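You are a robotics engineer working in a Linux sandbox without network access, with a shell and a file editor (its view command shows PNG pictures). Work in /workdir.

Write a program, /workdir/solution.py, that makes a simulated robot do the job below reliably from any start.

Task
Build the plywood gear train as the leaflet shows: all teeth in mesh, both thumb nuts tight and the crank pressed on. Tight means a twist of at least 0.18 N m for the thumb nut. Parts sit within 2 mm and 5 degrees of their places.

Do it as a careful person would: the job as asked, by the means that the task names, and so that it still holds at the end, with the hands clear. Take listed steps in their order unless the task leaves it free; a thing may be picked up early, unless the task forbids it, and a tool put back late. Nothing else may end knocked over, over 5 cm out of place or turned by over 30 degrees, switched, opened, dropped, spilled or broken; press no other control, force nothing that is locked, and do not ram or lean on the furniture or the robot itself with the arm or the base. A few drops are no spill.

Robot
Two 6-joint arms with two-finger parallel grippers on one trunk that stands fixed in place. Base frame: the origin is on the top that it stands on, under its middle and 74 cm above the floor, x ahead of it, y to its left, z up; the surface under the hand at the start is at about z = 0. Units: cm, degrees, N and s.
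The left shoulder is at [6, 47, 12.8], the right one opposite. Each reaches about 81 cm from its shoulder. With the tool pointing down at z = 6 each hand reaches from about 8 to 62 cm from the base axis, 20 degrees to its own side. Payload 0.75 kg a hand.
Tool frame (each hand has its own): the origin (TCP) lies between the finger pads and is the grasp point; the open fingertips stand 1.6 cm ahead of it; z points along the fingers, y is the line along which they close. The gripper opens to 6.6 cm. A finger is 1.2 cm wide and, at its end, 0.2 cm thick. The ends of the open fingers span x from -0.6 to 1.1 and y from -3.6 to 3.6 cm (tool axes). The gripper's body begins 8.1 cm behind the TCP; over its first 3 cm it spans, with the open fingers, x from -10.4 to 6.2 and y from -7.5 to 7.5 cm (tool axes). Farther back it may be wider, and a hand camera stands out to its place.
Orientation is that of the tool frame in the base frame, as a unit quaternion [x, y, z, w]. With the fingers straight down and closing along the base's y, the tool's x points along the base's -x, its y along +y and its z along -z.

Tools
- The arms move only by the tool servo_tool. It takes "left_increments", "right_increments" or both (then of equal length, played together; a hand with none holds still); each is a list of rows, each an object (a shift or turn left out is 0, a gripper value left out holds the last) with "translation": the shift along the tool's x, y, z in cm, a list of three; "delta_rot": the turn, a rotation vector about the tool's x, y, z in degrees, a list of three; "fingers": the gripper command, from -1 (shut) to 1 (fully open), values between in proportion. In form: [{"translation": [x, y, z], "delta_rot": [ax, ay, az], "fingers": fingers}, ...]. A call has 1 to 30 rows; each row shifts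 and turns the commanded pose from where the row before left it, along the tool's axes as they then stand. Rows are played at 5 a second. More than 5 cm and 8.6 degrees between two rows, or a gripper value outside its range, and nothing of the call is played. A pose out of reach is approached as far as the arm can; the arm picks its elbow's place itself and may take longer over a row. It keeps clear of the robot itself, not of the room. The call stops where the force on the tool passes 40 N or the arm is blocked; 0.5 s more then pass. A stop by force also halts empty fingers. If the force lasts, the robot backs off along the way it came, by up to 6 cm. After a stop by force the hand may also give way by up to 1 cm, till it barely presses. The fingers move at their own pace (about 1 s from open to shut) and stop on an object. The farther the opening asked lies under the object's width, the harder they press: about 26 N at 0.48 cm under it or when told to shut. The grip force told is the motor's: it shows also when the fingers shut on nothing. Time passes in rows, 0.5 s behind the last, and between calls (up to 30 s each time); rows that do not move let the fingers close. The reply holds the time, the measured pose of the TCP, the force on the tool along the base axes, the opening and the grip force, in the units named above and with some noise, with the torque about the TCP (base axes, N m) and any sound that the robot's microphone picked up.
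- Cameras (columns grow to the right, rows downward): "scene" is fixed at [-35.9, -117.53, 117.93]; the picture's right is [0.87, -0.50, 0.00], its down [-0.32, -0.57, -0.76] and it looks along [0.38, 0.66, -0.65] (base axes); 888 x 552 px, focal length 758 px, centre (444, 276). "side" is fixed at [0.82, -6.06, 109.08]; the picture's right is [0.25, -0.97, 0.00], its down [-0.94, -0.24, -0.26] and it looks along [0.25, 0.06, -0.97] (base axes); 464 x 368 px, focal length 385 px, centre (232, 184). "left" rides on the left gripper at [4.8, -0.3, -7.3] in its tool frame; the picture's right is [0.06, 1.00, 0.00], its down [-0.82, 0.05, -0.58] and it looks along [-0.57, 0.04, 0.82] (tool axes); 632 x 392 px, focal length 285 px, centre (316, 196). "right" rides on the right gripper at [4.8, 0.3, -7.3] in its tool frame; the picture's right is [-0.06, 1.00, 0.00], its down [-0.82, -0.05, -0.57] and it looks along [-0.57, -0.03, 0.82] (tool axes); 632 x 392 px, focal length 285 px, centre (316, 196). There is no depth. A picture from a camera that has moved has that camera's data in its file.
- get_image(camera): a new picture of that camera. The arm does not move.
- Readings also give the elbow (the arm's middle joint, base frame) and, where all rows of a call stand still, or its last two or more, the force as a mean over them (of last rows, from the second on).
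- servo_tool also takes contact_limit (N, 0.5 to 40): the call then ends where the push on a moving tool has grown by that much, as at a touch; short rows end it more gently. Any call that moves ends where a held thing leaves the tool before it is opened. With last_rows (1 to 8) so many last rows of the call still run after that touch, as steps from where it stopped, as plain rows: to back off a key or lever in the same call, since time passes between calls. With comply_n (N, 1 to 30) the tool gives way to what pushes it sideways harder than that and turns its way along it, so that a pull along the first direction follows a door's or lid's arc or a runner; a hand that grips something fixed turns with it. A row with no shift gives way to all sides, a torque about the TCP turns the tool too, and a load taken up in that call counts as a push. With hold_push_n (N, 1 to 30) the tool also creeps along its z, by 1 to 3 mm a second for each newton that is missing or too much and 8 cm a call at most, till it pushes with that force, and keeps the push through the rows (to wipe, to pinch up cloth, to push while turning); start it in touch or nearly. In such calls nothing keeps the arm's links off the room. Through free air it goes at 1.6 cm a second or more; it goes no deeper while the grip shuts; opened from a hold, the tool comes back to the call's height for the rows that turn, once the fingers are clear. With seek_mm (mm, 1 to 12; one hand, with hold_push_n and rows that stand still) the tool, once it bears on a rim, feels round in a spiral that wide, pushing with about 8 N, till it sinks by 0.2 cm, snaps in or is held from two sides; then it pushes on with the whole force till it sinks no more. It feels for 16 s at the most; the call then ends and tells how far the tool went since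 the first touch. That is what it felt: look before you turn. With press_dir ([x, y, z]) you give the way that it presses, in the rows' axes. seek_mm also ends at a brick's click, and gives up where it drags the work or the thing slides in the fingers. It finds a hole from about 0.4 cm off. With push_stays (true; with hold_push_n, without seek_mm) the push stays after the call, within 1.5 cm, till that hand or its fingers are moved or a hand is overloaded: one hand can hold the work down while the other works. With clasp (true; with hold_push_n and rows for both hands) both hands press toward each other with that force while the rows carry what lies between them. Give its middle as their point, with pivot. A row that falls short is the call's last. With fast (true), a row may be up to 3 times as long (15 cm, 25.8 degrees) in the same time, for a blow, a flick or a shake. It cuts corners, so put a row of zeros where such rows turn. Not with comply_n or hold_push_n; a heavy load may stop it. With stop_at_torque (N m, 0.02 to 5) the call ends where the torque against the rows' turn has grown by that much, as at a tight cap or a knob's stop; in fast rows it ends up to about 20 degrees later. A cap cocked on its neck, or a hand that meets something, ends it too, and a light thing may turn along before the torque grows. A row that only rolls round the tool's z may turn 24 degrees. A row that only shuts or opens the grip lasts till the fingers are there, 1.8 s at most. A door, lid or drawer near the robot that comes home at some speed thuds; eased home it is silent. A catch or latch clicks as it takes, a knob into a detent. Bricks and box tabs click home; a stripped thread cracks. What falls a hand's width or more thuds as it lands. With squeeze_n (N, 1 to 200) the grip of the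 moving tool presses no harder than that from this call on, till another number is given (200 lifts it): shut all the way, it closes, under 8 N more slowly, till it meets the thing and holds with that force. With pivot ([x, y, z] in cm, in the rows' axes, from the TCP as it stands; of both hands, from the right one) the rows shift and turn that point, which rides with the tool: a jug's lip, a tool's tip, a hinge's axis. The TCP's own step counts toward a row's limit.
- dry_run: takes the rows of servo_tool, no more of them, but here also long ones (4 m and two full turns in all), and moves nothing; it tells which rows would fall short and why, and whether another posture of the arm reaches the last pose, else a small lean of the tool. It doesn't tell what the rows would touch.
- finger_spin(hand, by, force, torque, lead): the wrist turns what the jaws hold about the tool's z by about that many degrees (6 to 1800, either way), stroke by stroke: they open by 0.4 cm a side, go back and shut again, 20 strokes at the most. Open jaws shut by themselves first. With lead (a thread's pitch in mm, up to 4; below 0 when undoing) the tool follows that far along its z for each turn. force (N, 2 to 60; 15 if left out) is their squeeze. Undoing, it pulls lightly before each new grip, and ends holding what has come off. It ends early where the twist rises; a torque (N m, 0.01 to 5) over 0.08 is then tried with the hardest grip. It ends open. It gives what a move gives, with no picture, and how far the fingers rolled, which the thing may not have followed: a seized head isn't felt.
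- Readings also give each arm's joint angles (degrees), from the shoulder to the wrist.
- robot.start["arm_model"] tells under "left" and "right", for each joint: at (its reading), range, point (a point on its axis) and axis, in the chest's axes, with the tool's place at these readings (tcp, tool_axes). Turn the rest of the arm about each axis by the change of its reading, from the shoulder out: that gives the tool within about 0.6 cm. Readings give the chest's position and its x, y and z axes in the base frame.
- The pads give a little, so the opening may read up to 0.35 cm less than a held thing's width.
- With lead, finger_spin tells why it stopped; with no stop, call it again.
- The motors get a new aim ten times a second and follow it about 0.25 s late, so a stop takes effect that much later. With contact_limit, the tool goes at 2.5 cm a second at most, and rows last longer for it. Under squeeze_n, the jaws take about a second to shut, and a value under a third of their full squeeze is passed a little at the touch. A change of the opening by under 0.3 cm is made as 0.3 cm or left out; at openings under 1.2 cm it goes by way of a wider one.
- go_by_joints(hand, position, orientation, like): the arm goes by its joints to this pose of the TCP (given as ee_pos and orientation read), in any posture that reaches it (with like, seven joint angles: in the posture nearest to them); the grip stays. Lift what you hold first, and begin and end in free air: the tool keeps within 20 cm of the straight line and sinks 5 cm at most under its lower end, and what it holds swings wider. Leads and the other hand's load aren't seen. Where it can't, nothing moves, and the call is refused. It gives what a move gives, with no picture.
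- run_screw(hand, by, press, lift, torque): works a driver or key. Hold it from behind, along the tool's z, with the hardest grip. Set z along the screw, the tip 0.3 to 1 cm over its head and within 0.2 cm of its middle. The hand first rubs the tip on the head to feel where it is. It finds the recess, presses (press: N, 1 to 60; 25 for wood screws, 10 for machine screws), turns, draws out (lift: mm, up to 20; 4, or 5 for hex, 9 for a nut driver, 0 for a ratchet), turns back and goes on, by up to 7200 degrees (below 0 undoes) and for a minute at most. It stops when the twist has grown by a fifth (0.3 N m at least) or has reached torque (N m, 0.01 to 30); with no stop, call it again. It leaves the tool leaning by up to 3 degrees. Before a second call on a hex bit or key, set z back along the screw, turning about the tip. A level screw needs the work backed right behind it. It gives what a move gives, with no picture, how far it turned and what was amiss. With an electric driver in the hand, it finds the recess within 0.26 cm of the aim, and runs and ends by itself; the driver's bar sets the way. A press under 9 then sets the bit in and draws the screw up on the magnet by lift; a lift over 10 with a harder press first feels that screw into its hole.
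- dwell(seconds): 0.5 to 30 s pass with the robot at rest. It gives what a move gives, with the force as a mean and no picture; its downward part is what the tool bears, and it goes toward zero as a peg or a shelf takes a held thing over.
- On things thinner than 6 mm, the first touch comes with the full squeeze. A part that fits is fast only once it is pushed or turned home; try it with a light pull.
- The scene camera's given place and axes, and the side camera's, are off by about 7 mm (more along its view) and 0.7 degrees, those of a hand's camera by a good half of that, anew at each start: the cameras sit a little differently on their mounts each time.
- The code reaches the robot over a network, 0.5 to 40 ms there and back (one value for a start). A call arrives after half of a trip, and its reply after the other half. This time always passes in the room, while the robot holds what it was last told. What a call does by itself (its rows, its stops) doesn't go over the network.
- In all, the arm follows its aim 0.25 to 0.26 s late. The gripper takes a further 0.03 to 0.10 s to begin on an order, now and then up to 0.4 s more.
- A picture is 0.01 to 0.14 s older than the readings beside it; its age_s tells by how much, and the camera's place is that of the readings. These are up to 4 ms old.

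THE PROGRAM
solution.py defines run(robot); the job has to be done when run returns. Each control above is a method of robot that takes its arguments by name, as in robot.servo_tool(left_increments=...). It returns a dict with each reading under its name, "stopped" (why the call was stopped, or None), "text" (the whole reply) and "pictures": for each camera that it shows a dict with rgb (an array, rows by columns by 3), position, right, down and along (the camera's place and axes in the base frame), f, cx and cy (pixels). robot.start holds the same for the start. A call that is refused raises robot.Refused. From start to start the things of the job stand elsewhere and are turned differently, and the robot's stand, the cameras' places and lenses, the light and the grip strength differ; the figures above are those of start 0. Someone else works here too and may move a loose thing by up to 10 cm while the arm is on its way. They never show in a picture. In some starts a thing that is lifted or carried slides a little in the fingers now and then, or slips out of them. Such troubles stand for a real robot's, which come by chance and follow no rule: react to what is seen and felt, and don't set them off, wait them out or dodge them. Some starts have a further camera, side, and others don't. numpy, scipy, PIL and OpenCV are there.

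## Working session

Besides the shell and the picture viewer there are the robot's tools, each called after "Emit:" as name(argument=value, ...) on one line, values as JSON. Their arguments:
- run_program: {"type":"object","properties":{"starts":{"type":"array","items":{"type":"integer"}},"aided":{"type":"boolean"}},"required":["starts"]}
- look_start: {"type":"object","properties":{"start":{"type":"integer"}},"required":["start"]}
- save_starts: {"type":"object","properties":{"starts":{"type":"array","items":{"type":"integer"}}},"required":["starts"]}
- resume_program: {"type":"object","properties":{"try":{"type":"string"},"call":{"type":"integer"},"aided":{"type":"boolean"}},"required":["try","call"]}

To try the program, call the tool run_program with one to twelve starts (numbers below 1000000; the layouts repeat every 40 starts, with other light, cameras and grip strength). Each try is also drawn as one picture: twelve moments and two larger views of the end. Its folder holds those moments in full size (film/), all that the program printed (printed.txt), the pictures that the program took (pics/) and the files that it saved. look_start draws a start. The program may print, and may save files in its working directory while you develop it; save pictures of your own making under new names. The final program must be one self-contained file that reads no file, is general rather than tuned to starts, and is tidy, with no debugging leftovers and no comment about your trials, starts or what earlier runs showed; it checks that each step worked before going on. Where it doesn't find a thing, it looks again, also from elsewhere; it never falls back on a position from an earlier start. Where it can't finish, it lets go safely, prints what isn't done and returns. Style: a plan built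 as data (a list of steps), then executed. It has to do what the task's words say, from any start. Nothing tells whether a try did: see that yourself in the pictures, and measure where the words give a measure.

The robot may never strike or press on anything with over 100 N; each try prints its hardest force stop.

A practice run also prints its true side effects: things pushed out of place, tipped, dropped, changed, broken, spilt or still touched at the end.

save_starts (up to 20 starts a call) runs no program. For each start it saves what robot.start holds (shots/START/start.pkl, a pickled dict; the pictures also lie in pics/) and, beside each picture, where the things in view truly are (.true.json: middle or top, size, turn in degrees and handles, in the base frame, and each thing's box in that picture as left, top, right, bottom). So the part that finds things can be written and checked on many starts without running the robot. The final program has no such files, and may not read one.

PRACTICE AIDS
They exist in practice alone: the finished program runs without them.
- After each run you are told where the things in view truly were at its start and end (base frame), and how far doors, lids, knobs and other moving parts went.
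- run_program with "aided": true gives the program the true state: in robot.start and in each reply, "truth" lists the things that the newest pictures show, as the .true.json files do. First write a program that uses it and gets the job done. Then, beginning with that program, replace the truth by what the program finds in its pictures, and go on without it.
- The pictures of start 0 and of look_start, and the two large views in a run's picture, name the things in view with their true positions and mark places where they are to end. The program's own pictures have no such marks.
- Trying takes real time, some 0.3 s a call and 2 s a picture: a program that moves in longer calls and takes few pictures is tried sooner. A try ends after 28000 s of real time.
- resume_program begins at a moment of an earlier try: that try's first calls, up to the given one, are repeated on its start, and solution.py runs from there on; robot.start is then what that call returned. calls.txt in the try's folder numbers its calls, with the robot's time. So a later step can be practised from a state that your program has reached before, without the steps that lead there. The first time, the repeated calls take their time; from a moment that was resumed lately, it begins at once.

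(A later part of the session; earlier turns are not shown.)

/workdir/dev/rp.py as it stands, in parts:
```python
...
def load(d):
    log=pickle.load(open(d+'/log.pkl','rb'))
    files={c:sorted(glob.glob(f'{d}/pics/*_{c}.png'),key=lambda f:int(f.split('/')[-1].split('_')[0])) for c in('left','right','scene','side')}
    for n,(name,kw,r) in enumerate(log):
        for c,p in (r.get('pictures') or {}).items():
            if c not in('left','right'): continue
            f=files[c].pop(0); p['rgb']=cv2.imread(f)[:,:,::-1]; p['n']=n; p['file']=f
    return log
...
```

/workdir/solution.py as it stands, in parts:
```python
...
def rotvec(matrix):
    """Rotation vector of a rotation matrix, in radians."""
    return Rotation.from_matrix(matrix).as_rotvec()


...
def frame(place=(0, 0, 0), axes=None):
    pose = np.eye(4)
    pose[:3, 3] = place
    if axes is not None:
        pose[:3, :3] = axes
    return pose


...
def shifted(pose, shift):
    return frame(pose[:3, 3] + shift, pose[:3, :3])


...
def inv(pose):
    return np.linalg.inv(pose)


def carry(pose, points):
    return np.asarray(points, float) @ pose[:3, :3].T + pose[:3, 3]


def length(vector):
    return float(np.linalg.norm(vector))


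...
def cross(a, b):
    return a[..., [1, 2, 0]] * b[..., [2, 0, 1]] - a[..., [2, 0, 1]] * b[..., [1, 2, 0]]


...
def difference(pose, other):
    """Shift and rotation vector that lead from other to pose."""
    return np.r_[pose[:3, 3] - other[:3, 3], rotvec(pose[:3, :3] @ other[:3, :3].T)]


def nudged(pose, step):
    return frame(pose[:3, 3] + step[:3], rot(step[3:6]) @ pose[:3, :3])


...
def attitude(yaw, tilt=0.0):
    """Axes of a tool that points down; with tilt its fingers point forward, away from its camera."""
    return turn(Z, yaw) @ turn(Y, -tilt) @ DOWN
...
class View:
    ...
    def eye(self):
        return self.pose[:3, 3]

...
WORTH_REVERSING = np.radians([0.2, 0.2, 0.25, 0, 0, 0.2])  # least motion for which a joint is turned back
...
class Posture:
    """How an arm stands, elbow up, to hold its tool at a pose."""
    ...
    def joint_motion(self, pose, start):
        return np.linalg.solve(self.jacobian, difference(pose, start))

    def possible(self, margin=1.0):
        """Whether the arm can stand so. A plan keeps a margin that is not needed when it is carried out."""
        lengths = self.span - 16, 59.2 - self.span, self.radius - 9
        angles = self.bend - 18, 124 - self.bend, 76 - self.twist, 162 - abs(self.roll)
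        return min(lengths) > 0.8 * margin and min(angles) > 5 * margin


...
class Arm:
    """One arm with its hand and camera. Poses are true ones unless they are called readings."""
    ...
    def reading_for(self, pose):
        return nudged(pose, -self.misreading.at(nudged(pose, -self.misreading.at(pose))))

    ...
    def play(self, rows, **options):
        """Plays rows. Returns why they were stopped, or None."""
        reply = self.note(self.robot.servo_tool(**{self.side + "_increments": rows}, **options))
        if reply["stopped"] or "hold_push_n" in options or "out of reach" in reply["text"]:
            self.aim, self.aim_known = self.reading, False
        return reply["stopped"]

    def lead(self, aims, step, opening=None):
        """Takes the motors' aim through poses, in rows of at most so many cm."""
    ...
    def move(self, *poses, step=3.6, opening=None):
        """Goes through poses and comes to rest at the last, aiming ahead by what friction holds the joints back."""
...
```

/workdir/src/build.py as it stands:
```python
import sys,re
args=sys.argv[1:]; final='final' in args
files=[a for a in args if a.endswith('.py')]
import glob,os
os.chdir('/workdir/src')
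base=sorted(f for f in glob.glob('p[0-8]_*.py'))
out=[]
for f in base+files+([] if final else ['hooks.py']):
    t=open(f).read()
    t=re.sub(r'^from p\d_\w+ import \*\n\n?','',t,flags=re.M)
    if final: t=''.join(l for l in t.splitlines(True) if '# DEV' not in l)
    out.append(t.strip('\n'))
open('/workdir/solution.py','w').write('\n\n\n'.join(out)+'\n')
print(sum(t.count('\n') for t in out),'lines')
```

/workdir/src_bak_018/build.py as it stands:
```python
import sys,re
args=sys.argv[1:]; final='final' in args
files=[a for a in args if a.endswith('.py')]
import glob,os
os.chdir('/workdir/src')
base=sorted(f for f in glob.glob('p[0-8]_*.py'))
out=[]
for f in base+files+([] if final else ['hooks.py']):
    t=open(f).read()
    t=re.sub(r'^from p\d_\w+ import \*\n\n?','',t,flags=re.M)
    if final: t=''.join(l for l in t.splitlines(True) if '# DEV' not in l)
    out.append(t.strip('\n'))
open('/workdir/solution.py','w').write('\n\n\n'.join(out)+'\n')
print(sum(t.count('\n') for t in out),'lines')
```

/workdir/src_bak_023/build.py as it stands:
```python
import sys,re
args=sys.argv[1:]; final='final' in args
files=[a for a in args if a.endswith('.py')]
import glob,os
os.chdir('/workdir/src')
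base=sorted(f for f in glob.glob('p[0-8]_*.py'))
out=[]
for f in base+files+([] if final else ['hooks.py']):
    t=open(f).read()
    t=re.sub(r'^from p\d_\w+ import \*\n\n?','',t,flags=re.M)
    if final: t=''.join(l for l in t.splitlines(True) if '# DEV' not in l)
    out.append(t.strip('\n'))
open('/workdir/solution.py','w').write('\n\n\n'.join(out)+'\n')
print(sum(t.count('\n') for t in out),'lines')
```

```bash
cd /workdir; cat src/p1_vision.py; cat src/hooks.py; cat src/x_jit.py src/x_stair.py src/x_crank.py
```

```text
from p0_geometry import *

# ---------------------------------------------------------------- solids

# Ranges of hue (degrees), saturation and value, with the table top as white and value 1.
COLOURS = {
    "plate": ((36, 75), (0.11, 0.36), (0.65, 9)),
    "wood": ((28, 40), (0.36, 0.60), (0.55, 9)),
    "knob": ((26, 44), (0.22, 0.56), (0.55, 9)),
    "bridge": ((30, 46), (0.28, 0.52), (0.95, 9)),
    "burnt": ((15, 38), (0.42, 1.1), (0.08, 0.80)),
    "brown": ((15, 30), (0.48, 0.72), (0.30, 1.6)),
    "orange": ((17, 31), (0.68, 1.1), (0.45, 9)),
    "yellow": ((38, 58), (0.52, 1.1), (0.40, 9)),
    "brass": ((37, 68), (0.44, 1.1), (0.35, 9)),
    "green": ((75, 135), (0.28, 1.1), (0.25, 9)),
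    "blue": ((195, 235), (0.35, 1.1), (0.25, 9)),
    "red": ((-12, 12), (0.45, 1.1), (0.35, 9)),
    "black": ((-999, 999), (-1, 0.40), (-1, 0.52)),
    "table": ((-999, 999), (-1, 0.14), (0.45, 1.5)),
    "paper": ((-999, 999), (-1, 0.12), (1.3, 9)),
}
# Edges that are told by contrast alone: the inner side is the brighter one, or either is.
BRIGHTER, EITHER = "brighter", "either"
EDGE_TYPES = list(COLOURS) + [BRIGHTER, EITHER]


def likeness(hsv, colour):
    """How well white-balanced HSV values suit a colour, from 0 to 1."""
    hue = np.where(hsv[..., 0] > 300, hsv[..., 0] - 360, hsv[..., 0])
    result = 1.0
    for values, (low, high), soft in zip((hue, hsv[..., 1], hsv[..., 2]), COLOURS[colour], (6, 0.1, 0.2)):
        result = result * np.clip(np.minimum(values - low, high - values) / soft + 0.7, 0, 1)
    return result


def slab(values, target, low, high):
    """The stretch of the lines from values to target that lies between low and high."""
    ends = (np.array([[low], [high]]) - values) / (target - values + 1e-9)
    return np.maximum(ends.min(0), 0.0), np.minimum(ends.max(0), 1.0)


def bore_edge(middle, radius):
    out = radial(np.linspace(0, 2 * np.pi, 28, endpoint=False))
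    return middle + radius * out, cross(Z, out), -out, EITHER


class Solid:
    """A piece of a body. For hiding and touching it counts as an upright cylinder, or as its box if it has one.

    Its method edges(eye) yields points, tangents, outward directions and the type of each edge seen from eye."""

    pose, box, radius, span = np.eye(4), None, 0.0, (0.0, 0.0)

    def hides(self, points, eye, margin):
        start, stop = slab(points[:, 2], eye[2], self.span[0] + 0.03, self.span[1] - 0.03)
        if self.box is None:
            ray = (eye - points)[:, :2]
            nearest = np.clip(-np.sum(points[:, :2] * ray, 1) / (np.sum(ray * ray, 1) + 1e-9), start, stop)
            gap = np.linalg.norm(points[:, :2] + nearest[:, None] * ray, axis=1)
            return (start < stop) & (gap < self.radius + margin)
        for k in (0, 1):
            first, last = slab(points[:, k], eye[k], self.box[0, k] - margin, self.box[1, k] + margin)
            start, stop = np.maximum(start, first), np.minimum(stop, last)
        return start < stop

    def room(self, points):
        """How clear of the solid the points are. A hand keeps its height well, so room above counts fourfold."""
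        if self.box is None:
            beside = np.hypot(points[:, 0], points[:, 1]) - self.radius
        else:
            beside = np.maximum(self.box[0] - points[:, :2], points[:, :2] - self.box[1]).max(1)
        return np.maximum(beside, np.maximum(4 * (points[:, 2] - self.span[1]), self.span[0] - points[:, 2]))


class Lathe(Solid):
    """A convex turned solid; its profile lists (radius, height) from the bottom up."""

    def __init__(self, profile, colour, at=(0, 0), bore=0.0, top=None):
        self.profile, self.colour, self.bore, self.top = np.array(profile, float), colour, bore, top
        self.pose = frame((*at, 0))
        self.radius = self.profile[:, 0].max()
        self.span = self.profile[0, 1], self.profile[-1, 1]
        self.points = self.radius * radial(np.radians(np.arange(0, 360, 30)))

    def edges(self, eye):
        rise = np.diff(self.profile, axis=0)
        normals = np.vstack([[0, -1], unit(np.c_[rise[:, 1], -rise[:, 0]]), [0, 1]])
        for i, (radius, height) in enumerate(self.profile):
            out = radial(np.linspace(0, 2 * np.pi, int(16 + 24 * radius), endpoint=False))
            points, along = radius * out + height * Z, cross(Z, out)
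            below, above = (n[0] * out + n[1] * Z for n in normals[i:i + 2])
            sees_below, sees_above = (np.sum(n * (eye - points), 1) > 0 for n in (below, above))
            rim = sees_below != sees_above
            yield points[rim], along[rim], (below + above)[rim], self.colour
            if self.top and i == len(rise):
                crease = sees_below & sees_above
                yield points[crease], along[crease], out[crease], self.top
        distance, bearing = np.hypot(*eye[:2]) + 1e-9, np.arctan2(eye[1], eye[0])
        for (radius, height), (wider, higher), (n_out, n_up) in zip(self.profile, rise, normals[1:]):
            cosine = (radius - n_up * (eye[2] - height) / n_out) / distance
            if abs(cosine) < 1:
                count = max(1, int(higher / 0.16))
                share = ((np.arange(count) + 0.5) / count)[:, None]
                for out in radial(bearing + np.arccos(cosine) * np.array([-1, 1])):
                    along = np.tile(wider * out + higher * Z, (count, 1))
                    yield radius * out + height * Z + share * along, along, np.tile(out, (count, 1)), self.colour
        if self.bore and not self.span[0] < eye[2] < self.span[1]:
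            yield bore_edge((0, 0, self.span[int(eye[2] > self.span[1])]), self.bore)


class Prism(Solid):
    """A flat solid; its outline runs anticlockwise and its bores are (x, y, radius)."""

    def __init__(self, outline, span, colour, side, bores=(), spacing=0.3, crease=None, rounding=0.0):
        outline = np.c_[np.array(outline, float), np.zeros(len(outline))]
        self.span, self.colour, self.side, self.bores = span, colour, side, bores
        self.crease, self.rounding = crease, rounding
        self.radius = np.linalg.norm(outline, axis=1).max()
        if not 0.9 < np.ptp(outline[:, 0]) / np.ptp(outline[:, 1]) < 1.1:
            self.box = np.array([outline.min(0)[:2], outline.max(0)[:2]])
        points, along = [], []
        for a, b in zip(outline, np.roll(outline, -1, axis=0)):
            count = max(1, int(length(b - a) / spacing))
            points += [a + (b - a) * (k + 0.5) / count for k in range(count)]
            along += [unit(b - a)] * count
        self.points, self.along = np.array(points), np.array(along)
        self.out = cross(self.along, Z)

    def edges(self, eye):
        if self.span[0] < eye[2] < self.span[1]:
            return
        up = Z if eye[2] > self.span[1] else -Z
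        near, far = self.span[::-1] if eye[2] > self.span[1] else self.span
        front = np.sum(self.out * (eye - self.points), 1) > 0
        for chosen, height, face, colour in ((~front, near, up, self.colour), (front, far, -up, self.side)):
            points, along, out = self.points[chosen] + height * Z, self.along[chosen], self.out[chosen]
            if self.rounding:
                normal = unit(cross(along, eye - points))
                normal *= np.sign(np.sum(normal * (out + face), 1))[:, None]
                points = points + self.rounding * (normal - out - face)
            yield points, along, out + face, colour
        if self.crease:
            yield self.points[front] + near * Z, self.along[front], self.out[front], self.crease
        for x, y, radius in self.bores:
            yield bore_edge((x, y, near), radius)


class Lines(Solid):
    """Bare edges, each given as (start, end, outward direction, number of points)."""

    def __init__(self, lines, colour):
        self.lines, self.colour = lines, colour

    def edges(self, eye):
        for start, end, out, count in self.lines:
            points = np.linspace(start, end, count + 2)[1:-1]
            yield points, np.tile(end - start, (count, 1)), np.tile(out, (count, 1)), self.colour


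def placed(body, pose):
    return [(solid, pose @ solid.pose) for solid in body]


def hidden(points, eye, solids, margin):
    """For each placed solid, which of the points it hides from the eye."""
    backs = [inv(pose) for _, pose in solids]
    return np.array([solid.hides(carry(back, points), carry(back, eye), margin)
                     for (solid, _), back in zip(solids, backs)], bool).reshape(len(solids), len(points))


# ---------------------------------------------------------------- pictures

def balanced(rgb, white):
    """A white-balanced picture. Channels that are overexposed are made up as they are on pale wood."""
    red, green, blue = cv2.split(rgb.astype(np.float32) / np.float32(white))
    lost = np.clip((rgb.astype(np.float32) - 245) / 8, 0, 1)
    green += lost[..., 1] * np.maximum(1.19 * blue - green, 0) * (blue < green)
    red += lost[..., 0] * np.maximum(1.08 * green - red, 0)
    return cv2.GaussianBlur(cv2.merge([red, green, blue]), (0, 0), 0.6)


class View:
    """A white-balanced picture. Its pose places the camera in the frame that the fits use."""

    def __init__(self, picture, white, pose):
        self.rgb = balanced(picture["rgb"], white)
        self.f, self.centre = picture["f"], np.array([picture["cx"], picture["cy"]]) - 0.5
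        self.pose = pose
        self.clear = np.zeros(self.rgb.shape[:2], np.uint8)
        self.clear[2:-2, 2:-2] = 1

    @property
    def eye(self):
        return self.pose[:3, 3]

    def seen_from(self, pose):
        other = copy.copy(self)
        other.pose = pose
        return other

    def pixels(self, points):
        local = carry(inv(self.pose), points)
        return self.centre + self.f * local[..., :2] / np.maximum(local[..., 2:], 0.2)

    def on_level(self, pixel, height):
        ray = self.pose[:3, :3] @ np.r_[(pixel - self.centre) / self.f, 1]
        return self.eye + ray * (height - self.eye[2]) / min(ray[2], -0.05)

    def cover(self, points):
        """Leaves out the part of the picture that the hull of the points takes up."""
        hull = cv2.convexHull(np.round(self.pixels(points)).astype(np.int32))
        cv2.fillConvexPoly(self.clear, hull, 0)
        cv2.polylines(self.clear, [hull], True, 0, 2)

    def shows(self, pixels):
        spots = np.clip(np.round(pixels).astype(int), 0, np.array(self.clear.shape[::-1]) - 1)
        return self.clear[spots[..., 1], spots[..., 0]] > 0

    def colours(self, pixels):
        pixels = np.float32(pixels)
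        return cv2.remap(self.rgb, pixels[..., 0], pixels[..., 1], cv2.INTER_LINEAR, borderMode=cv2.BORDER_REPLICATE)

    def vote(self, points, colour):
        """For a grid of points: up to 0.6 where it has the colour, down to -0.4 where not, 0 where unseen."""
        pixels = self.pixels(points)
        return (likeness(cv2.cvtColor(self.colours(pixels), cv2.COLOR_RGB2HSV), colour) - 0.4) * self.shows(pixels)

    def blobs(self, colour):
        """Middle pixel and area of each patch of a colour."""
        mask = np.uint8(likeness(cv2.cvtColor(self.rgb, cv2.COLOR_RGB2HSV), colour) > 0.5)
        mask = cv2.morphologyEx(mask, cv2.MORPH_CLOSE, np.ones((3, 3), np.uint8)) & self.clear
        mask = cv2.morphologyEx(mask, cv2.MORPH_OPEN, np.ones((2, 2), np.uint8))
        _, _, stats, middles = cv2.connectedComponentsWithStats(mask)
        return [(middle - 0.5, area) for middle, area in zip(middles[1:], stats[1:, 4]) if area > 12]

    def edge_strength(self, pixels, normals, types, reach):
        """Along each normal: how much each offset looks like an edge of its type, and where that edge is."""
        offsets = np.arange(-reach - 3, reach + 4)
        spots = pixels[:, None] + offsets[None, :, None] * normals[:, None]
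        rgb = self.colours(spots)
        hsv, light = cv2.cvtColor(rgb, cv2.COLOR_RGB2HSV), rgb.mean(2)
        slope = np.linalg.norm(rgb[:, 2:] - rgb[:, :-2], axis=2)
        before, peak, after = slope[:, 1:-3], slope[:, 2:-2], slope[:, 3:-1]
        inner, outer = slice(1, -5), slice(5, -1)
        suits = np.ones_like(peak)
        for index in np.unique(types):
            rows, name = types == index, EDGE_TYPES[index]
            if name in COLOURS:
                like = likeness(hsv[rows], name)
                inside = np.maximum(like[:, inner], like[:, :-6])
                suits[rows] = inside * (1 - 0.75 * np.minimum(like[:, outer], like[:, 6:]))
            elif name == BRIGHTER:
                suits[rows] = np.clip(4 * (light[rows, inner] / (light[rows, outer] + 0.02) - 1.03), 0, 1)
        contrast = peak / (light[:, 3:-3] + 0.25)
        clear = self.shows(spots)
        strength = suits * contrast / (contrast + 0.15) * (contrast > 0.04) * (clear[:, inner] & clear[:, outer])
        strength *= (peak >= before) & (peak > after) & (peak >= 0.8 * np.maximum(slope[:, :-4], slope[:, 4:]))
        shift = np.clip(0.5 * (after - before) / (2 * peak - before - after + 1e-6), -0.5, 0.5)
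        return strength, offsets[3:-3] + shift

    def outline(self, solids, blockers):
        """The visible edge points of placed solids, their outward normals and types, and whose they are."""
        chunks = [np.zeros((0, 11))]
        for owner, (solid, pose) in enumerate(solids):
            for points, along, out, name in solid.edges(carry(inv(pose), self.eye)):
                if name is None:
                    continue
                tags = np.tile([EDGE_TYPES.index(name), owner], (len(points), 1))
                chunks.append(np.hstack([carry(pose, points), along @ pose[:3, :3].T, out @ pose[:3, :3].T, tags]))
        table = np.vstack(chunks)
        table = table[self.shows(self.pixels(table[:, :3]))]
        starts = table[:, :3] + 0.12 * unit(self.eye - table[:, :3])
        others = table[:, 10] != np.arange(len(solids))[:, None]
        behind = np.vstack([hidden(starts, self.eye, solids, 0.05) & others, hidden(starts, self.eye, blockers, 0.15)])
        table = table[~behind.any(0)]
        normals = unit(cross(table[:, 3:6], table[:, :3] - self.eye))
        normals *= np.sign(np.sum(normals * table[:, 6:9], 1))[:, None]
        return table[:, :3], normals, table[:, 9].astype(int), table[:, 10].astype(int)


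class Fit:
    """Fits the pose of a model to the edges in a view.

    The model is a list of (body, pose in the model, spins): a body that spins may turn about its own z.
    slack is how far the guess may be off: three shifts in cm and three turns in degrees.
    support is the share of the visible outline that lies on edges, count the number of its points that do."""

    def __init__(self, view, model, guess, slack, reaches=(12, 6, 3), blockers=()):
        self.view, self.model, self.pose, self.blockers = view, model, guess, blockers
        self.spins, self.covariance = np.zeros(len(model)), np.eye(6)
        slack = np.r_[slack[:3], np.radians([*slack[3:], *(4 if spins else 0.001 for _, _, spins in model)])]
        for reach in reaches:
            self.improve(guess, slack, reach)

    def improve(self, guess, slack, reach):
        view = self.view
        poses = [spun(self.pose @ pose, np.degrees(spin)) for (_, pose, _), spin in zip(self.model, self.spins)]
        solids = [item for (body, _, _), pose in zip(self.model, poses) for item in placed(body, pose)]
        points, normals, types, owners = view.outline(solids, self.blockers)
        self.support, self.count = 0.0, 0
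        if len(points) < 8:
            return
        owners = np.array([k for k, (body, _, _) in enumerate(self.model) for _ in body])[owners]
        rows, across = np.arange(len(points)), (normals @ view.pose[:3, :3])[:, :2]
        scale = view.f / carry(inv(view.pose), points)[:, 2] / np.linalg.norm(across, axis=1)
        pixels, across = view.pixels(points), unit(across)
        strength, offsets = view.edge_strength(pixels, across, types, reach)
        jacobian, axes = np.zeros((len(points), len(slack))), np.array(poses)[owners]
        jacobian[:, :3], jacobian[:, 3:6] = normals, cross(points - self.pose[:3, 3], normals)
        jacobian[rows, 6 + owners] = np.sum(cross(axes[:, :3, 2], points - axes[:, :3, 3]) * normals, 1)
        jacobian *= scale[:, None]
        drift, step = np.r_[difference(self.pose, guess), self.spins], np.zeros(len(slack))
        for width in np.geomspace(0.7 * reach, max(0.18 * reach, 0.6), 6):
            votes = strength * np.exp(-0.5 * ((offsets - (jacobian @ step)[:, None]) / width) ** 2)
            best = votes.argmax(1)
            weighted = jacobian.T * votes[rows, best] / max(width, 1.0) ** 2
            information = weighted @ jacobian + np.diag(slack ** -2.0)
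            step = np.linalg.solve(information, weighted @ offsets[rows, best] - drift / slack ** 2)
        self.pose, self.spins = nudged(self.pose, step), self.spins + step[6:]
        self.covariance = np.linalg.inv(information)[:6, :6]
        hits = (strength[rows, best] > 0.12) & (np.abs(offsets[rows, best] - jacobian @ step) < 1.2)
        self.count, self.support = int(hits.sum()), float(hits.mean())
        self.debug = pixels + across * (jacobian @ step)[:, None], hits  # DEV


def fit_body(view, body, guess, slack, reaches=(12, 6, 3), blockers=()):
    return Fit(view, [(body, np.eye(4), False)], guess, slack, reaches, blockers)


def find_patch(views, colour, level, depth, width):
    """The level rectangle that best covers a colour and has none of it just before it, or None."""
    along, across = np.meshgrid(np.arange(0, 66, 0.5), np.arange(-55, 55, 0.5), indexing="ij")
    grid = np.stack([along, across, np.full_like(along, level)], -1)
    rows, columns = int(2 * depth), int(2 * width)
    kernel = np.vstack([-np.ones((6, columns)), np.ones((rows, columns)), np.zeros((6, columns))])
    best, found = 0.15 * rows * columns, None
    for yaw in range(-21, 22, 3):
        points = grid @ turn(Z, yaw).T
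        votes = np.float32(np.clip(sum(view.vote(points, colour) for view in views), -0.5, 1))
        scores = cv2.filter2D(votes, -1, kernel, borderType=cv2.BORDER_CONSTANT)
        if scores.max() > best:
            best, found = scores.max(), frame(points.reshape(-1, 3)[scores.argmax()], turn(Z, yaw))
    return found
# DEV hooks
import pickle as _pickle, time as _time, traceback as _tb
_plain_run = run
class _Logged:
    def __init__(s, robot):
        s.r, s.start, s.Refused, s.log = robot, robot.start, robot.Refused, [('start', {}, _strip(robot.start))]
        s.t, s.ov, s.lines = 0, {}, []
    def __getattr__(s, name):
        def call(**kw):
            try: reply = getattr(s.r, name)(**kw)
            except s.r.Refused as e:
                s.log.append((name, kw, {'refused': str(e)})); LOG('REFUSED', name, e); raise
            s.log.append((name, kw, _strip(reply))); s.t = reply.get('time_s', s.t)
            odd = {k: v for k, v in reply.items() if not k.startswith(('left', 'right', 'chest', 'text', 'pict', 'stopp', 'time', 'truth', 'taken', 'stops so', 'the '))}
            odd.pop('taken', 0); odd.pop('stops so far', 0)
            if odd: LOG('HEARD', odd)
            if 'out of reach' in reply['text']: LOG('REACH', reply['text'].split('out of reach')[1][38:130])
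            if reply.get('stopped'): LOG('STOPPED', name, reply['stopped'])
            return reply
        return call
def _strip(reply):
    return {k: ({c: {a: b for a, b in p.items() if a != 'rgb'} for c, p in v.items()} if k == 'pictures' else v) for k, v in reply.items()}
def _log(*a):
    _ROBOT.lines.append(f'[{len(_ROBOT.log) - 1} {_ROBOT.t:.0f}s] ' + ' '.join(str(x) for x in a))
def _mark(tag, view, fit, kind):
    if tag not in ('sight', 'plate0') and hasattr(fit, 'debug'):
        _ROBOT.ov.setdefault(len(_ROBOT.log) - 1, []).append((tag, np.float32(fit.debug[0]), fit.debug[1]))
def run(robot):
    global _ROBOT
    np.set_printoptions(precision=2, suppress=True, linewidth=200)
    _ROBOT = _Logged(robot); LOGS[:] = [_log]; HOOK[:] = [_mark]
    try: _plain_run(_ROBOT)
    except Exception: LOG(_tb.format_exc()); print(_tb.format_exc()[-400:])
    finally:
        print(sum('TROUBLE' in l for l in _ROBOT.lines), 'troubles')
        LOG('END cpu', round(_time.process_time()))
        _pickle.dump(_ROBOT.log, open('log.pkl', 'wb')); _pickle.dump(_ROBOT.ov, open('ov.pkl', 'wb'))
        open('dbg.txt', 'w').write('\n'.join(_ROBOT.lines) + '\n')
_states = {}
def _dump(job, label):
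    P = lambda p: (p.kind.name, p.pose, p.trust)
    b = job.bench
    _states[len(_ROBOT.log) - 1 + _BASE[0]] = _pickle.dumps(dict(label=label, plate=b.plate, leaflet=b.leaflet, rest=b.rest, loose=[P(p) for p in b.loose], noted=[P(p) for p in b.noted if p not in b.loose], mounted=[P(p) for p in b.mounted],
        out=[a.side for a in job.out], arms=[dict(mis=dict(a.misreading.__dict__), mount=a.mount, white=a.white, aim=a.aim, hold=a.hold, held=a.held and P(a.held)) for a in job.arms]))
    _pickle.dump(_states, open('states.pkl', 'wb')); LOG('STATE', len(_ROBOT.log) - 1 + _BASE[0], label)
_BASE = [0]
def _wrap(name):
    plain = getattr(Job, name)
    def method(job, *a):
        if job.bench.plate is not None: _dump(job, f'{name} {a[-1]}')
        return plain(job, *a)
    setattr(Job, name, method)
for _n in ('mount', 'place', 'tighten', 'press'):
    if hasattr(Job, _n): _wrap(_n)
def resumed(robot, folder, call):
    s = _pickle.loads(_pickle.load(open(f'/workdir/runs/{folder}/states.pkl', 'rb'))[call]); _BASE[0] = call
    robot.start = {**robot.dwell(seconds=0.5), 'pictures': _pickle.load(open('/workdir/shots/0/start.pkl', 'rb'))['pictures']}
    job = Job(robot); b = job.bench; P = lambda p: Part(KINDS[p[0]], *p[1:])
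    b.plate, b.leaflet, b.rest, b.loose, b.mounted = s['plate'], s['leaflet'], s['rest'], [P(p) for p in s['loose']], [P(p) for p in s['mounted']]
    b.noted = b.loose + [P(p) for p in s.get('noted', [])]
    job.out = [a for a in job.arms if a.side in s['out']]
    for a, d in zip(job.arms, s['arms']):
        a.misreading.__dict__.update(d['mis']); a.mount, a.white, a.aim, a.hold, a.held = d['mount'], d['white'], d['aim'], d['hold'], d['held'] and P(d['held'])
    return job
def run(robot):
    arms=[Arm(robot,s) for s in('left','right')]; rng=np.random.default_rng(int(abs(robot.start['left_ee_pos'][0])*100))
    arms[1].move(frame((28,-47,22),attitude(0))); a=arms[0]; P=[np.array([.28,0,2.])]
    for k in range(14):
        while 1:
            T=frame((rng.uniform(20,36),rng.uniform(-8,24),14),attitude(rng.uniform(-100,10),rng.choice([0,0,10,20])))
            if Posture(a.shoulder,shifted(T,3*Z)).possible: break
        a.move(shifted(T,2.2*Z)); LOG('arrive',round(Posture(a.shoulder,T).radius),difference(a.pose,shifted(T,2.2*Z))*[1,1,1,57,57,57])
        a.move(shifted(T,.6*Z),step=.6); robot.dwell(seconds=1)
        a.settle(shifted(T,.45*Z),P,.1)
        a.settle(shifted(T,.2*Z),P,.045)
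        for j in range(2):
            G=shifted(T,-(.15+.4*j)*Z); a.inch(G,P[0]); LOG('final' if j==0 else 'on',(carry(a.pose,P)-carry(G,P))[0],difference(a.pose,G)[3:]*57)
def run(robot):
    job = Job(robot); arm = job.arms[0]; out = []
    arm.move(frame((30, 12, 20), attitude(-40)), frame((30, 12, 16), attitude(-40)), step=2)
    P = arm.posture; J = P.jacobian; zero = arm.reading; aim0 = arm.aim
    rad = unit((zero[:3, 3] - arm.shoulder) * (1, 1, 0)); side = cross(Z, rad)
    tests = [(f'q{j}', J[:, j] * np.radians(0.12)) for j in (3, 4, 0, 5)]
    tests += [('pitch', np.r_[0, 0, 0, side * np.radians(0.12)]), ('side', np.r_[side * 0.05, 0, 0, 0])]
    for name, step in tests:
        for way in [1] * 9 + [-1] * 14 + [1] * 5:
            arm.lead([nudged(arm.aim, way * step)], 5)
            r = robot.log[-1][2]
            out.append((name, np.degrees(np.linalg.solve(J, difference(arm.aim, aim0))), np.degrees(np.linalg.solve(J, difference(arm.reading, zero))), r['left_joint angles'], r['left_contact_force'], r['left_moment']))
    _pickle.dump(out, open('stair.pkl', 'wb'))
PLAN[:] = [Step("blue gear", "front axle"), PLAN[-1]]
NEEDED.update({n: 0 for n in ()})
```

```bash
cd /workdir; cat > src/x_ab.py <<'EOF'
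def inch2(self, pose, point, dither, limit, play):
    posture, goal = self.posture, self.reading_for(pose)
    if play: posture.play = np.radians([0.26, 0.14 + 0.0125 * posture.radius, 0.44, 0.08, 0.1, 0.22])
    motion, lag = (posture.joint_motion(other, self.reading) for other in (goal, self.aim))
    used = (motion * lag > 0.4 * np.abs(motion) * posture.play) | (np.abs(motion) >= WORTH_REVERSING)
    effect = posture.jacobian.copy()
    effect[:3] += cross(effect[3:].T, self.reading[:3, :3] @ point).T
    effect *= np.array([[30], [30], [6], [90], [90], [150]])
    motion, wanted = np.zeros(6), effect @ motion
    motion[used] = np.linalg.lstsq(effect[:, used], wanted, rcond=None)[0]
    way = np.sign(motion) * (np.abs(motion) > 0.0005)
    lag0 = lag
    top = 1.6 * posture.play if not limit else posture.play + np.radians(limit)
    lag = np.where(way, way * np.clip(way * lag, posture.play, top), np.clip(lag, -1.3 * posture.play, 1.3 * posture.play))
    end = lag + motion
    self.rec = (lag0, lag, motion, self.reading)
    if not dither:
        return self.lead([nudged(self.reading, posture.jacobian @ joints) for joints in (lag, end)], 0.2)
    back = end - np.eye(6)[1] * np.sign(lag[1]) * 0.27 / length(posture.jacobian[:3, 1])
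    rows = []
    for aim, step in [(nudged(self.reading, posture.jacobian @ j), s) for j, s in ((lag, 0.3), (back, 0.2), (end, 0.4))]:
        change = difference(aim, self.aim)
        count = int(max(length(change[:3]) / step, np.degrees(length(change[3:])) / min(2.5 * step, 8))) + 1
        for _ in range(count):
            before, self.aim = self.aim, nudged(self.aim, change / count)
            row = inv(before) @ self.aim
            rows.append({"translation": row[:3, 3].tolist(), "delta_rot": np.degrees(rotvec(row[:3, :3])).tolist()})
    self.play(rows)
def run(robot):
    arms=[Arm(robot,s) for s in('left','right')]; rng=np.random.default_rng(int(abs(robot.start['left_ee_pos'][0])*100))
    arms[1].move(frame((28,-47,22),attitude(0))); a=arms[0]; P=np.array([.28,0,2.]); out=[]
    for k in range(6):
        while 1:
            T=frame((rng.uniform(22,36),rng.uniform(-6,22),14),attitude(rng.uniform(-100,10),rng.choice([0,0,10,20])))
            if Posture(a.shoulder,shifted(T,3*Z)).possible(): break
        N=[np.r_[rng.normal(0,.1,2),0,np.radians(rng.normal(0,.3,3))] for _ in range(2)]
        for v in ((0,0,0),(1,0,0),(0,.6,0),(1,0,1)):
            a.move(shifted(T,2.2*Z)); a.move(shifted(T,.6*Z),step=.6)
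            goals=[nudged(shifted(T,.25*Z),N[0])]*3+[nudged(shifted(T,.25*Z),N[1])]*2+[nudged(shifted(T,-.35*Z),N[1])]
            for j,G in enumerate(goals):
                e0=carry(a.pose,P)-carry(G,P); J=a.posture
                inch2(a,G,P,*v)
                out.append((k,v,j,e0,carry(a.pose,P)-carry(G,P),np.degrees(difference(a.pose,G)[3:]),*a.rec[:3],J.joint_motion(a.reading,a.rec[3]),J.radius))
    _pickle.dump(out,open('ab.pkl','wb'))
EOF
python src/build.py x_ab.py; tail -n 3 src/build.py; grep -n "import pickle" solution.py
```

```text
1845 lines
    out.append(t.strip('\n'))
open('/workdir/solution.py','w').write('\n\n\n'.join(out)+'\n')
print(sum(t.count('\n') for t in out),'lines')
1808:import pickle as _pickle, time as _time, traceback as _tb
```

Emit:
run_program(starts=[0,1,2])

```text
start 0: the program ran to its end; ended at 275 s after 193 calls; force stops 0; side effects: none; picture: runs/025_start0/film.png
truly, at the start (base frame, cm): short spacer middle [28.4, 14.0, 0.6], turned 21.0 degrees; tall spacer middle [28.4, 27.4, 1.1], turned -133.0 degrees; black pillar middle [21.4, -11.8, 2.1], turned -52.0 degrees; black pillar middle [16.8, -8.5, 2.1], turned -48.0 degrees; blue gear middle [23.8, 39.9, 2.2], turned 75.0 degrees; yellow gear middle [16.9, 4.9, 0.9], turned 123.0 degrees; green gear middle [38.7, 23.9, 0.9], turned 99.0 degrees; red gear middle [5.0, -28.8, 0.9], turned 130.0 degrees; gear bridge middle [48.7, 4.6, 1.7], turned -86.0 degrees; thumb nut middle [54.5, -24.2, 0.7], turned 37.0 degrees; thumb nut middle [35.1, -27.7, 0.7], turned -39.0 degrees; orange crank middle [47.6, -31.4, 1.0], turned -18.0 degrees; bridge rest middle [48.7, 4.6, 0.7], turned -86.0 degrees; leaflet middle [67.6, 3.1, 13.3],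 turned -92.0 degrees
truly, at the end (base frame, cm): short spacer middle [28.4, 14.0, 0.6], turned 21.0 degrees; tall spacer middle [28.4, 27.4, 1.1], turned -133.0 degrees; black pillar middle [21.4, -11.8, 2.1], turned -52.0 degrees; black pillar middle [16.8, -8.5, 2.1], turned -48.0 degrees; blue gear middle [23.8, 39.9, 2.2], turned 75.0 degrees; yellow gear middle [16.9, 4.9, 0.9], turned 123.0 degrees; green gear middle [38.7, 23.9, 0.9], turned 99.0 degrees; red gear middle [5.0, -28.8, 0.9], turned 130.0 degrees; gear bridge middle [48.7, 4.6, 1.7], turned -86.0 degrees; thumb nut middle [54.5, -24.2, 0.7], turned 37.0 degrees; thumb nut middle [35.1, -27.7, 0.7], turned -39.0 degrees; orange crank middle [47.6, -31.4, 1.0], turned -18.0 degrees; bridge rest middle [48.7, 4.6, 0.7], turned -86.0 degrees; leaflet middle [67.6, 3.1, 13.3], turned -92.0 degrees
0 troubles

start 1: the program ran to its end; ended at 289 s after 193 calls; force stops 0; side effects: none; picture: runs/025_start1/film.png
truly, at the start (base frame, cm): short spacer middle [20.9, 10.5, 0.6], turned 145.0 degrees; tall spacer middle [31.6, 35.8, 1.1], turned -173.0 degrees; black pillar middle [41.6, -38.2, 2.1], turned 44.0 degrees; black pillar middle [35.1, -38.2, 2.1], turned 46.0 degrees; blue gear middle [38.6, 32.8, 2.2], turned -124.0 degrees; yellow gear middle [45.4, 49.6, 0.9], turned 146.0 degrees; green gear middle [20.3, 33.6, 0.9], turned -23.0 degrees; red gear middle [28.7, -24.9, 0.9], turned 48.0 degrees; gear bridge middle [47.1, 11.7, 1.7], turned -67.0 degrees; thumb nut middle [37.3, -22.4, 0.7], turned 175.0 degrees; thumb nut middle [19.0, -42.2, 0.7], turned 152.0 degrees; orange crank middle [46.1, -6.6, 1.0], turned 116.0 degrees; bridge rest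 middle [47.1, 11.7, 0.7], turned -67.0 degrees; leaflet middle [65.7, -2.1, 13.3], turned -92.0 degrees
truly, at the end (base frame, cm): short spacer middle [20.9, 10.5, 0.6], turned 145.0 degrees; tall spacer middle [31.6, 35.8, 1.1], turned -173.0 degrees; black pillar middle [41.6, -38.2, 2.1], turned 44.0 degrees; black pillar middle [35.1, -38.2, 2.1], turned 46.0 degrees; blue gear middle [38.6, 32.8, 2.2], turned -124.0 degrees; yellow gear middle [45.4, 49.6, 0.9], turned 146.0 degrees; green gear middle [20.3, 33.6, 0.9], turned -23.0 degrees; red gear middle [28.7, -24.9, 0.9], turned 48.0 degrees; gear bridge middle [47.1, 11.7, 1.7], turned -67.0 degrees; thumb nut middle [37.3, -22.4, 0.7], turned 175.0 degrees; thumb nut middle [19.0, -42.2, 0.7], turned 152.0 degrees; orange crank middle [46.1, -6.6, 1.0], turned 116.0 degrees; bridge rest middle [47.1, 11.7, 0.7], turned -67.0 degrees; leaflet middle [65.7, -2.1, 13.3], turned -92.0 degrees
0 troubles

start 2: the program ran to its end; ended at 296 s after 193 calls; force stops 0; side effects: none; picture: runs/025_start2/film.png
truly, at the start (base frame, cm): short spacer middle [15.0, 23.2, 0.6], turned 61.0 degrees; tall spacer middle [43.5, 34.7, 1.1], turned -82.0 degrees; black pillar middle [24.1, -22.5, 2.1], turned -50.0 degrees; black pillar middle [15.8, -11.5, 2.1], turned -135.0 degrees; blue gear middle [15.1, 11.9, 2.2], turned -146.0 degrees; yellow gear middle [59.9, 20.7, 0.9], turned -77.0 degrees; green gear middle [28.4, 41.7, 0.9], turned 93.0 degrees; red gear middle [28.1, -44.8, 0.9], turned -82.0 degrees; gear bridge middle [46.1, 8.4, 1.7], turned -81.0 degrees; thumb nut middle [24.9, -17.9, 0.7], turned 101.0 degrees; thumb nut middle [32.8, -26.4, 0.7], turned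 -147.0 degrees; orange crank middle [50.6, -19.9, 1.0], turned -9.0 degrees; bridge rest middle [46.1, 8.4, 0.7], turned -81.0 degrees; leaflet middle [66.8, -8.4, 13.3], turned -89.0 degrees
truly, at the end (base frame, cm): short spacer middle [15.0, 23.2, 0.6], turned 61.0 degrees; tall spacer middle [43.5, 34.7, 1.1], turned -82.0 degrees; black pillar middle [24.1, -22.5, 2.1], turned -50.0 degrees; black pillar middle [15.8, -11.5, 2.1], turned -135.0 degrees; blue gear middle [15.1, 11.9, 2.2], turned -146.0 degrees; yellow gear middle [59.9, 20.7, 0.9], turned -77.0 degrees; green gear middle [28.4, 41.7, 0.9], turned 93.0 degrees; red gear middle [28.1, -44.8, 0.9], turned -82.0 degrees; gear bridge middle [46.1, 8.4, 1.7], turned -81.0 degrees; thumb nut middle [24.9, -17.9, 0.7], turned 101.0 degrees; thumb nut middle [32.8, -26.4, 0.7], turned -147.0 degrees; orange crank middle [50.6, -19.9, 1.0], turned -9.0 degrees; bridge rest middle [46.1, 8.4, 0.7], turned -81.0 degrees; leaflet middle [66.8, -8.4, 13.3], turned -89.0 degrees
0 troubles
```

```bash
cd /workdir; cat > dev/ab.py <<'EOF'
import pickle,glob,sys,numpy as np
np.set_printoptions(precision=3,suppress=True,linewidth=200)
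D=[r for f in sorted(glob.glob(f'runs/{sys.argv[1]}*/ab.pkl')) for r in pickle.load(open(f,'rb'))]
for v in dict.fromkeys(r[1] for r in D):
    print(v)
    for j in sorted({r[2] for r in D}):
        R=[r for r in D if r[1]==v and r[2]==j]
        e0=np.array([np.hypot(*r[3][:2]) for r in R]); e=np.array([np.hypot(*r[4][:2]) for r in R]); z=np.array([r[4][2] for r in R]); a=np.array([np.abs(r[5]) for r in R])
        print(' ',j,'xy0 %.3f xy mean %.3f max %.3f | z mean %.2f sd %.2f | ang'%(e0.mean(),e.mean(),e.max(),z.mean(),z.std()),a.mean(0))
    R=[r for r in D if r[1]==v]
    M=np.degrees([r[8] for r in R]); G=np.degrees([r[9] for r in R]); L0=np.degrees([r[6] for r in R])
    for q in range(6):
        same=(M[:,q]*L0[:,q]>0)&(abs(M[:,q])>.03); rev=(M[:,q]*L0[:,q]<0)&(abs(M[:,q])>.03); no=abs(M[:,q])<=.03
        f=lambda m:'n%3d short %.3f sd %.3f'%(m.sum(),np.mean((M-G)[m,q]*np.sign(M[m,q])),np.std((M-G)[m,q]*np.sign(M[m,q]))) if m.any() else ''
        print('    q',q,'same',f(same),'| rev',f(rev),'| still sd %.3f'%np.std(G[no,q]))
EOF
python dev/ab.py 025
```

```text
(0, 0, 0)
  0 xy0 0.232 xy mean 0.155 max 0.441 | z mean -0.13 sd 0.15 | ang [0.293 0.208 0.173]
  1 xy0 0.155 xy mean 0.186 max 0.406 | z mean -0.09 sd 0.15 | ang [0.356 0.229 0.193]
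  2 xy0 0.186 xy mean 0.165 max 0.336 | z mean 0.01 sd 0.15 | ang [0.285 0.196 0.181]
  3 xy0 0.212 xy mean 0.155 max 0.505 | z mean 0.00 sd 0.13 | ang [0.16  0.178 0.176]
  4 xy0 0.155 xy mean 0.136 max 0.337 | z mean 0.02 sd 0.14 | ang [0.155 0.151 0.17 ]
  5 xy0 0.136 xy mean 0.163 max 0.344 | z mean -0.01 sd 0.18 | ang [0.281 0.204 0.169]
    q 0 same n 53 short 0.135 sd 0.199 | rev n  8 short 0.185 sd 0.094 | still sd 0.056
    q 1 same n 47 short 0.050 sd 0.173 | rev n 31 short 0.025 sd 0.282 | still sd 0.100
    q 2 same n 60 short 0.161 sd 0.316 | rev n 26 short -0.138 sd 0.382 | still sd 0.267
    q 3 same n 71 short 0.072 sd 0.161 | rev n 25 short 0.032 sd 0.111 | still sd 0.057
    q 4 same n 87 short 0.162 sd 0.312 | rev n 16 short -0.184 sd 0.381 | still sd 0.207
    q 5 same n 60 short 0.038 sd 0.264 | rev n 24 short 0.059 sd 0.224 | still sd 0.164
(1, 0, 0)
  0 xy0 0.257 xy mean 0.147 max 0.330 | z mean -0.11 sd 0.13 | ang [0.275 0.23  0.194]
  1 xy0 0.147 xy mean 0.139 max 0.407 | z mean -0.08 sd 0.15 | ang [0.222 0.242 0.181]
  2 xy0 0.139 xy mean 0.113 max 0.225 | z mean -0.04 sd 0.13 | ang [0.218 0.241 0.134]
  3 xy0 0.195 xy mean 0.148 max 0.343 | z mean 0.01 sd 0.20 | ang [0.258 0.209 0.252]
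  4 xy0 0.148 xy mean 0.146 max 0.314 | z mean -0.03 sd 0.10 | ang [0.207 0.185 0.15 ]
  5 xy0 0.146 xy mean 0.169 max 0.356 | z mean -0.08 sd 0.18 | ang [0.255 0.165 0.167]
    q 0 same n 48 short 0.103 sd 0.188 | rev n 15 short 0.066 sd 0.207 | still sd 0.054
    q 1 same n 49 short 0.098 sd 0.195 | rev n 32 short 0.043 sd 0.310 | still sd 0.165
    q 2 same n 64 short 0.164 sd 0.346 | rev n 20 short -0.263 sd 0.413 | still sd 0.194
    q 3 same n 80 short 0.037 sd 0.147 | rev n 18 short 0.002 sd 0.146 | still sd 0.125
    q 4 same n 80 short 0.117 sd 0.344 | rev n 24 short -0.365 sd 0.338 | still sd 0.249
    q 5 same n 60 short 0.079 sd 0.261 | rev n 19 short 0.023 sd 0.254 | still sd 0.193
(0, 0.6, 0)
  0 xy0 0.279 xy mean 0.099 max 0.244 | z mean -0.09 sd 0.12 | ang [0.174 0.185 0.12 ]
  1 xy0 0.099 xy mean 0.108 max 0.332 | z mean -0.09 sd 0.10 | ang [0.219 0.174 0.12 ]
  2 xy0 0.108 xy mean 0.111 max 0.172 | z mean -0.00 sd 0.15 | ang [0.229 0.218 0.157]
  3 xy0 0.194 xy mean 0.155 max 0.301 | z mean 0.01 sd 0.12 | ang [0.198 0.173 0.181]
  4 xy0 0.155 xy mean 0.130 max 0.260 | z mean 0.01 sd 0.12 | ang [0.209 0.143 0.167]
  5 xy0 0.130 xy mean 0.160 max 0.310 | z mean -0.09 sd 0.18 | ang [0.207 0.164 0.184]
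    q 0 same n 41 short 0.062 sd 0.160 | rev n 11 short -0.011 sd 0.163 | still sd 0.051
    q 1 same n 49 short -0.023 sd 0.185 | rev n 28 short 0.028 sd 0.273 | still sd 0.101
    q 2 same n 60 short 0.127 sd 0.282 | rev n 22 short -0.226 sd 0.392 | still sd 0.088
    q 3 same n 60 short 0.003 sd 0.164 | rev n 31 short 0.025 sd 0.144 | still sd 0.115
    q 4 same n 68 short 0.012 sd 0.225 | rev n 29 short -0.219 sd 0.267 | still sd 0.208
    q 5 same n 53 short 0.007 sd 0.263 | rev n 21 short -0.075 sd 0.259 | still sd 0.127
(1, 0, 1)
  0 xy0 0.312 xy mean 0.154 max 0.341 | z mean -0.11 sd 0.14 | ang [0.231 0.193 0.179]
  1 xy0 0.154 xy mean 0.127 max 0.296 | z mean -0.08 sd 0.15 | ang [0.148 0.156 0.112]
  2 xy0 0.127 xy mean 0.130 max 0.340 | z mean 0.01 sd 0.13 | ang [0.134 0.185 0.182]
  3 xy0 0.225 xy mean 0.151 max 0.347 | z mean -0.00 sd 0.12 | ang [0.228 0.147 0.197]
  4 xy0 0.151 xy mean 0.147 max 0.286 | z mean 0.01 sd 0.17 | ang [0.192 0.138 0.17 ]
  5 xy0 0.147 xy mean 0.150 max 0.321 | z mean -0.03 sd 0.18 | ang [0.272 0.18  0.111]
    q 0 same n 49 short 0.123 sd 0.164 | rev n 13 short 0.032 sd 0.142 | still sd 0.055
    q 1 same n 52 short 0.073 sd 0.162 | rev n 29 short -0.063 sd 0.313 | still sd 0.124
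    q 2 same n 67 short 0.201 sd 0.349 | rev n 20 short -0.181 sd 0.434 | still sd 0.173
    q 3 same n 74 short 0.044 sd 0.152 | rev n 28 short -0.049 sd 0.141 | still sd 0.071
    q 4 same n 76 short 0.164 sd 0.337 | rev n 26 short -0.240 sd 0.301 | still sd 0.322
    q 5 same n 67 short 0.149 sd 0.237 | rev n 19 short -0.007 sd 0.274 | still sd 0.134
```

```bash
cd /workdir; ls runs/024*; python - <<'EOF'
import pickle,numpy as np,glob
np.set_printoptions(precision=2,suppress=True,linewidth=220)
f=sorted(glob.glob('runs/024*/stair.pkl'))[0]
D=pickle.load(open(f,'rb'))
for name,idx in (('q4',4),('q5',5),('q0',0)):
    R=[r for r in D if r[0]==name]
    print(name); print(' cmd',np.array([r[1][idx] for r in R])); print(' act',np.array([r[2][idx] for r in R]))
    if name!='q0': print(' mom',np.array([np.linalg.norm(r[5]) for r in R]))
    else: print(' F',np.array([r[4][0] for r in R]))
R=[r for r in D if r[0]=='q4']
for r in R[:12]: print(r[1],r[2],r[4],r[5])
EOF
```

```text
calls.txt
dbg.txt
film
film.png
log.pkl
ov.pkl
pics
printed.txt
solution.py
stair.pkl
q4
 cmd [ 0.12  0.24  0.36  0.48  0.6   0.72  0.84  0.96  1.08  0.96  0.84  0.72  0.6   0.48  0.36  0.24  0.12  0.   -0.12 -0.24 -0.36 -0.48 -0.6  -0.48 -0.36 -0.24 -0.12  0.  ]
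 act [-0.24 -0.08 -0.06  0.2   0.32  0.32  0.48  0.48  0.63  0.63  0.62  0.62  0.5   0.52  0.52  0.17 -0.25 -0.18 -0.18 -0.52 -0.52 -0.95 -0.97 -0.97 -0.97 -1.03 -0.86 -0.1 ]
 mom [0.23 0.14 0.09 0.05 0.05 0.1  0.1  0.11 0.14 0.15 0.09 0.13 0.14 0.12 0.09 0.14 0.13 0.12 0.05 0.11 0.1  0.13 0.1  0.11 0.12 0.08 0.13 0.11]
q5
 cmd [ 0.12  0.24  0.36  0.48  0.6   0.72  0.84  0.96  1.08  0.96  0.84  0.72  0.6   0.48  0.36  0.24  0.12  0.   -0.12 -0.24 -0.36 -0.48 -0.6  -0.48 -0.36 -0.24 -0.12  0.  ]
 act [0.57 0.58 0.53 0.54 0.92 0.93 0.93 0.94 1.54 1.65 1.51 1.48 1.49 1.53 1.53 1.53 0.97 1.07 1.07 1.03 0.46 0.3  0.33 0.31 0.33 0.31 0.38 0.34]
 mom [0.12 0.14 0.14 0.12 0.15 0.15 0.17 0.17 0.16 0.14 0.16 0.12 0.16 0.14 0.17 0.16 0.15 0.15 0.16 0.12 0.16 0.14 0.19 0.17 0.14 0.06 0.13 0.18]
q0
 cmd [ 0.12  0.24  0.36  0.48  0.6   0.72  0.84  0.96  1.08  0.96  0.84  0.72  0.6   0.48  0.36  0.24  0.12  0.   -0.12 -0.24 -0.36 -0.48 -0.6  -0.48 -0.36 -0.24 -0.12  0.  ]
 act [-0.14 -0.17 -0.17  0.12  0.22  0.32  0.35  0.47  0.57  0.61  0.61  0.65  0.65  0.59  0.58  0.34  0.27  0.32  0.3   0.07 -0.09 -0.32 -0.46 -0.48 -0.48 -0.46 -0.46 -0.42]
 F [-3.6 -0.2 -0.2 -1.4  0.2 -1.4  1.5  0.4 -0.2  0.  -0.5  0.2  2.1 -0.4 -1.1 -1.2 -0.9  1.4  0.5  0.1  2.6 -0.1 -1.   0.1 -0.3 -1.9 -1.   3. ]
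[ 0.    0.   -0.   -0.    0.12  0.  ] [-0.06  0.09  0.9  -0.54 -0.24  0.63] [-0.7, 1.0, 1.0] [0.09, 0.11, 0.18]
[ 0.    0.   -0.   -0.    0.24  0.  ] [-0.06  0.07  0.91 -0.51 -0.08  0.73] [-2.3, 3.5, -1.6] [-0.14, 0.0, -0.01]
[ 0.    0.   -0.   -0.    0.36  0.  ] [-0.06  0.06  0.9  -0.51 -0.06  0.73] [-1.9, 3.4, -1.8] [-0.08, 0.03, 0.01]
[ 0.    0.   -0.   -0.    0.48  0.  ] [-0.1   0.14  0.78 -0.39  0.2   0.68] [-1.5, 1.8, 0.3] [-0.02, 0.05, 0.01]
[ 0.   0.  -0.  -0.   0.6  0. ] [-0.07  0.2   0.69 -0.46  0.32  0.72] [0.2, 0.0, 0.4] [0.02, 0.05, 0.0]
[ 0.    0.   -0.   -0.    0.72  0.  ] [-0.09  0.14  0.83 -0.37  0.32  0.69] [0.5, -0.6, 0.4] [-0.09, -0.05, -0.02]
[ 0.    0.   -0.   -0.    0.84  0.  ] [-0.09  0.14  0.82 -0.34  0.48  0.69] [0.6, 0.3, 1.1] [-0.1, 0.0, -0.03]
[ 0.    0.   -0.   -0.    0.96  0.  ] [-0.09  0.14  0.82 -0.34  0.48  0.69] [0.2, -0.1, -0.3] [-0.11, -0.02, -0.02]
[ 0.    0.   -0.   -0.    1.08  0.  ] [-0.06  0.1   0.88 -0.32  0.63  0.71] [1.1, 0.4, 0.2] [-0.14, 0.0, -0.02]
[ 0.    0.   -0.   -0.    0.96  0.  ] [-0.06  0.1   0.88 -0.32  0.63  0.71] [0.7, 0.4, 0.0] [-0.15, -0.01, -0.02]
[ 0.    0.   -0.   -0.    0.84  0.  ] [-0.07  0.09  0.9  -0.32  0.62  0.7 ] [-0.7, 2.0, 0.3] [-0.09, 0.0, 0.0]
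[ 0.    0.   -0.   -0.    0.72  0.  ] [-0.07  0.09  0.9  -0.32  0.62  0.7 ] [-0.5, 1.4, -0.5] [-0.12, -0.01, -0.04]
```

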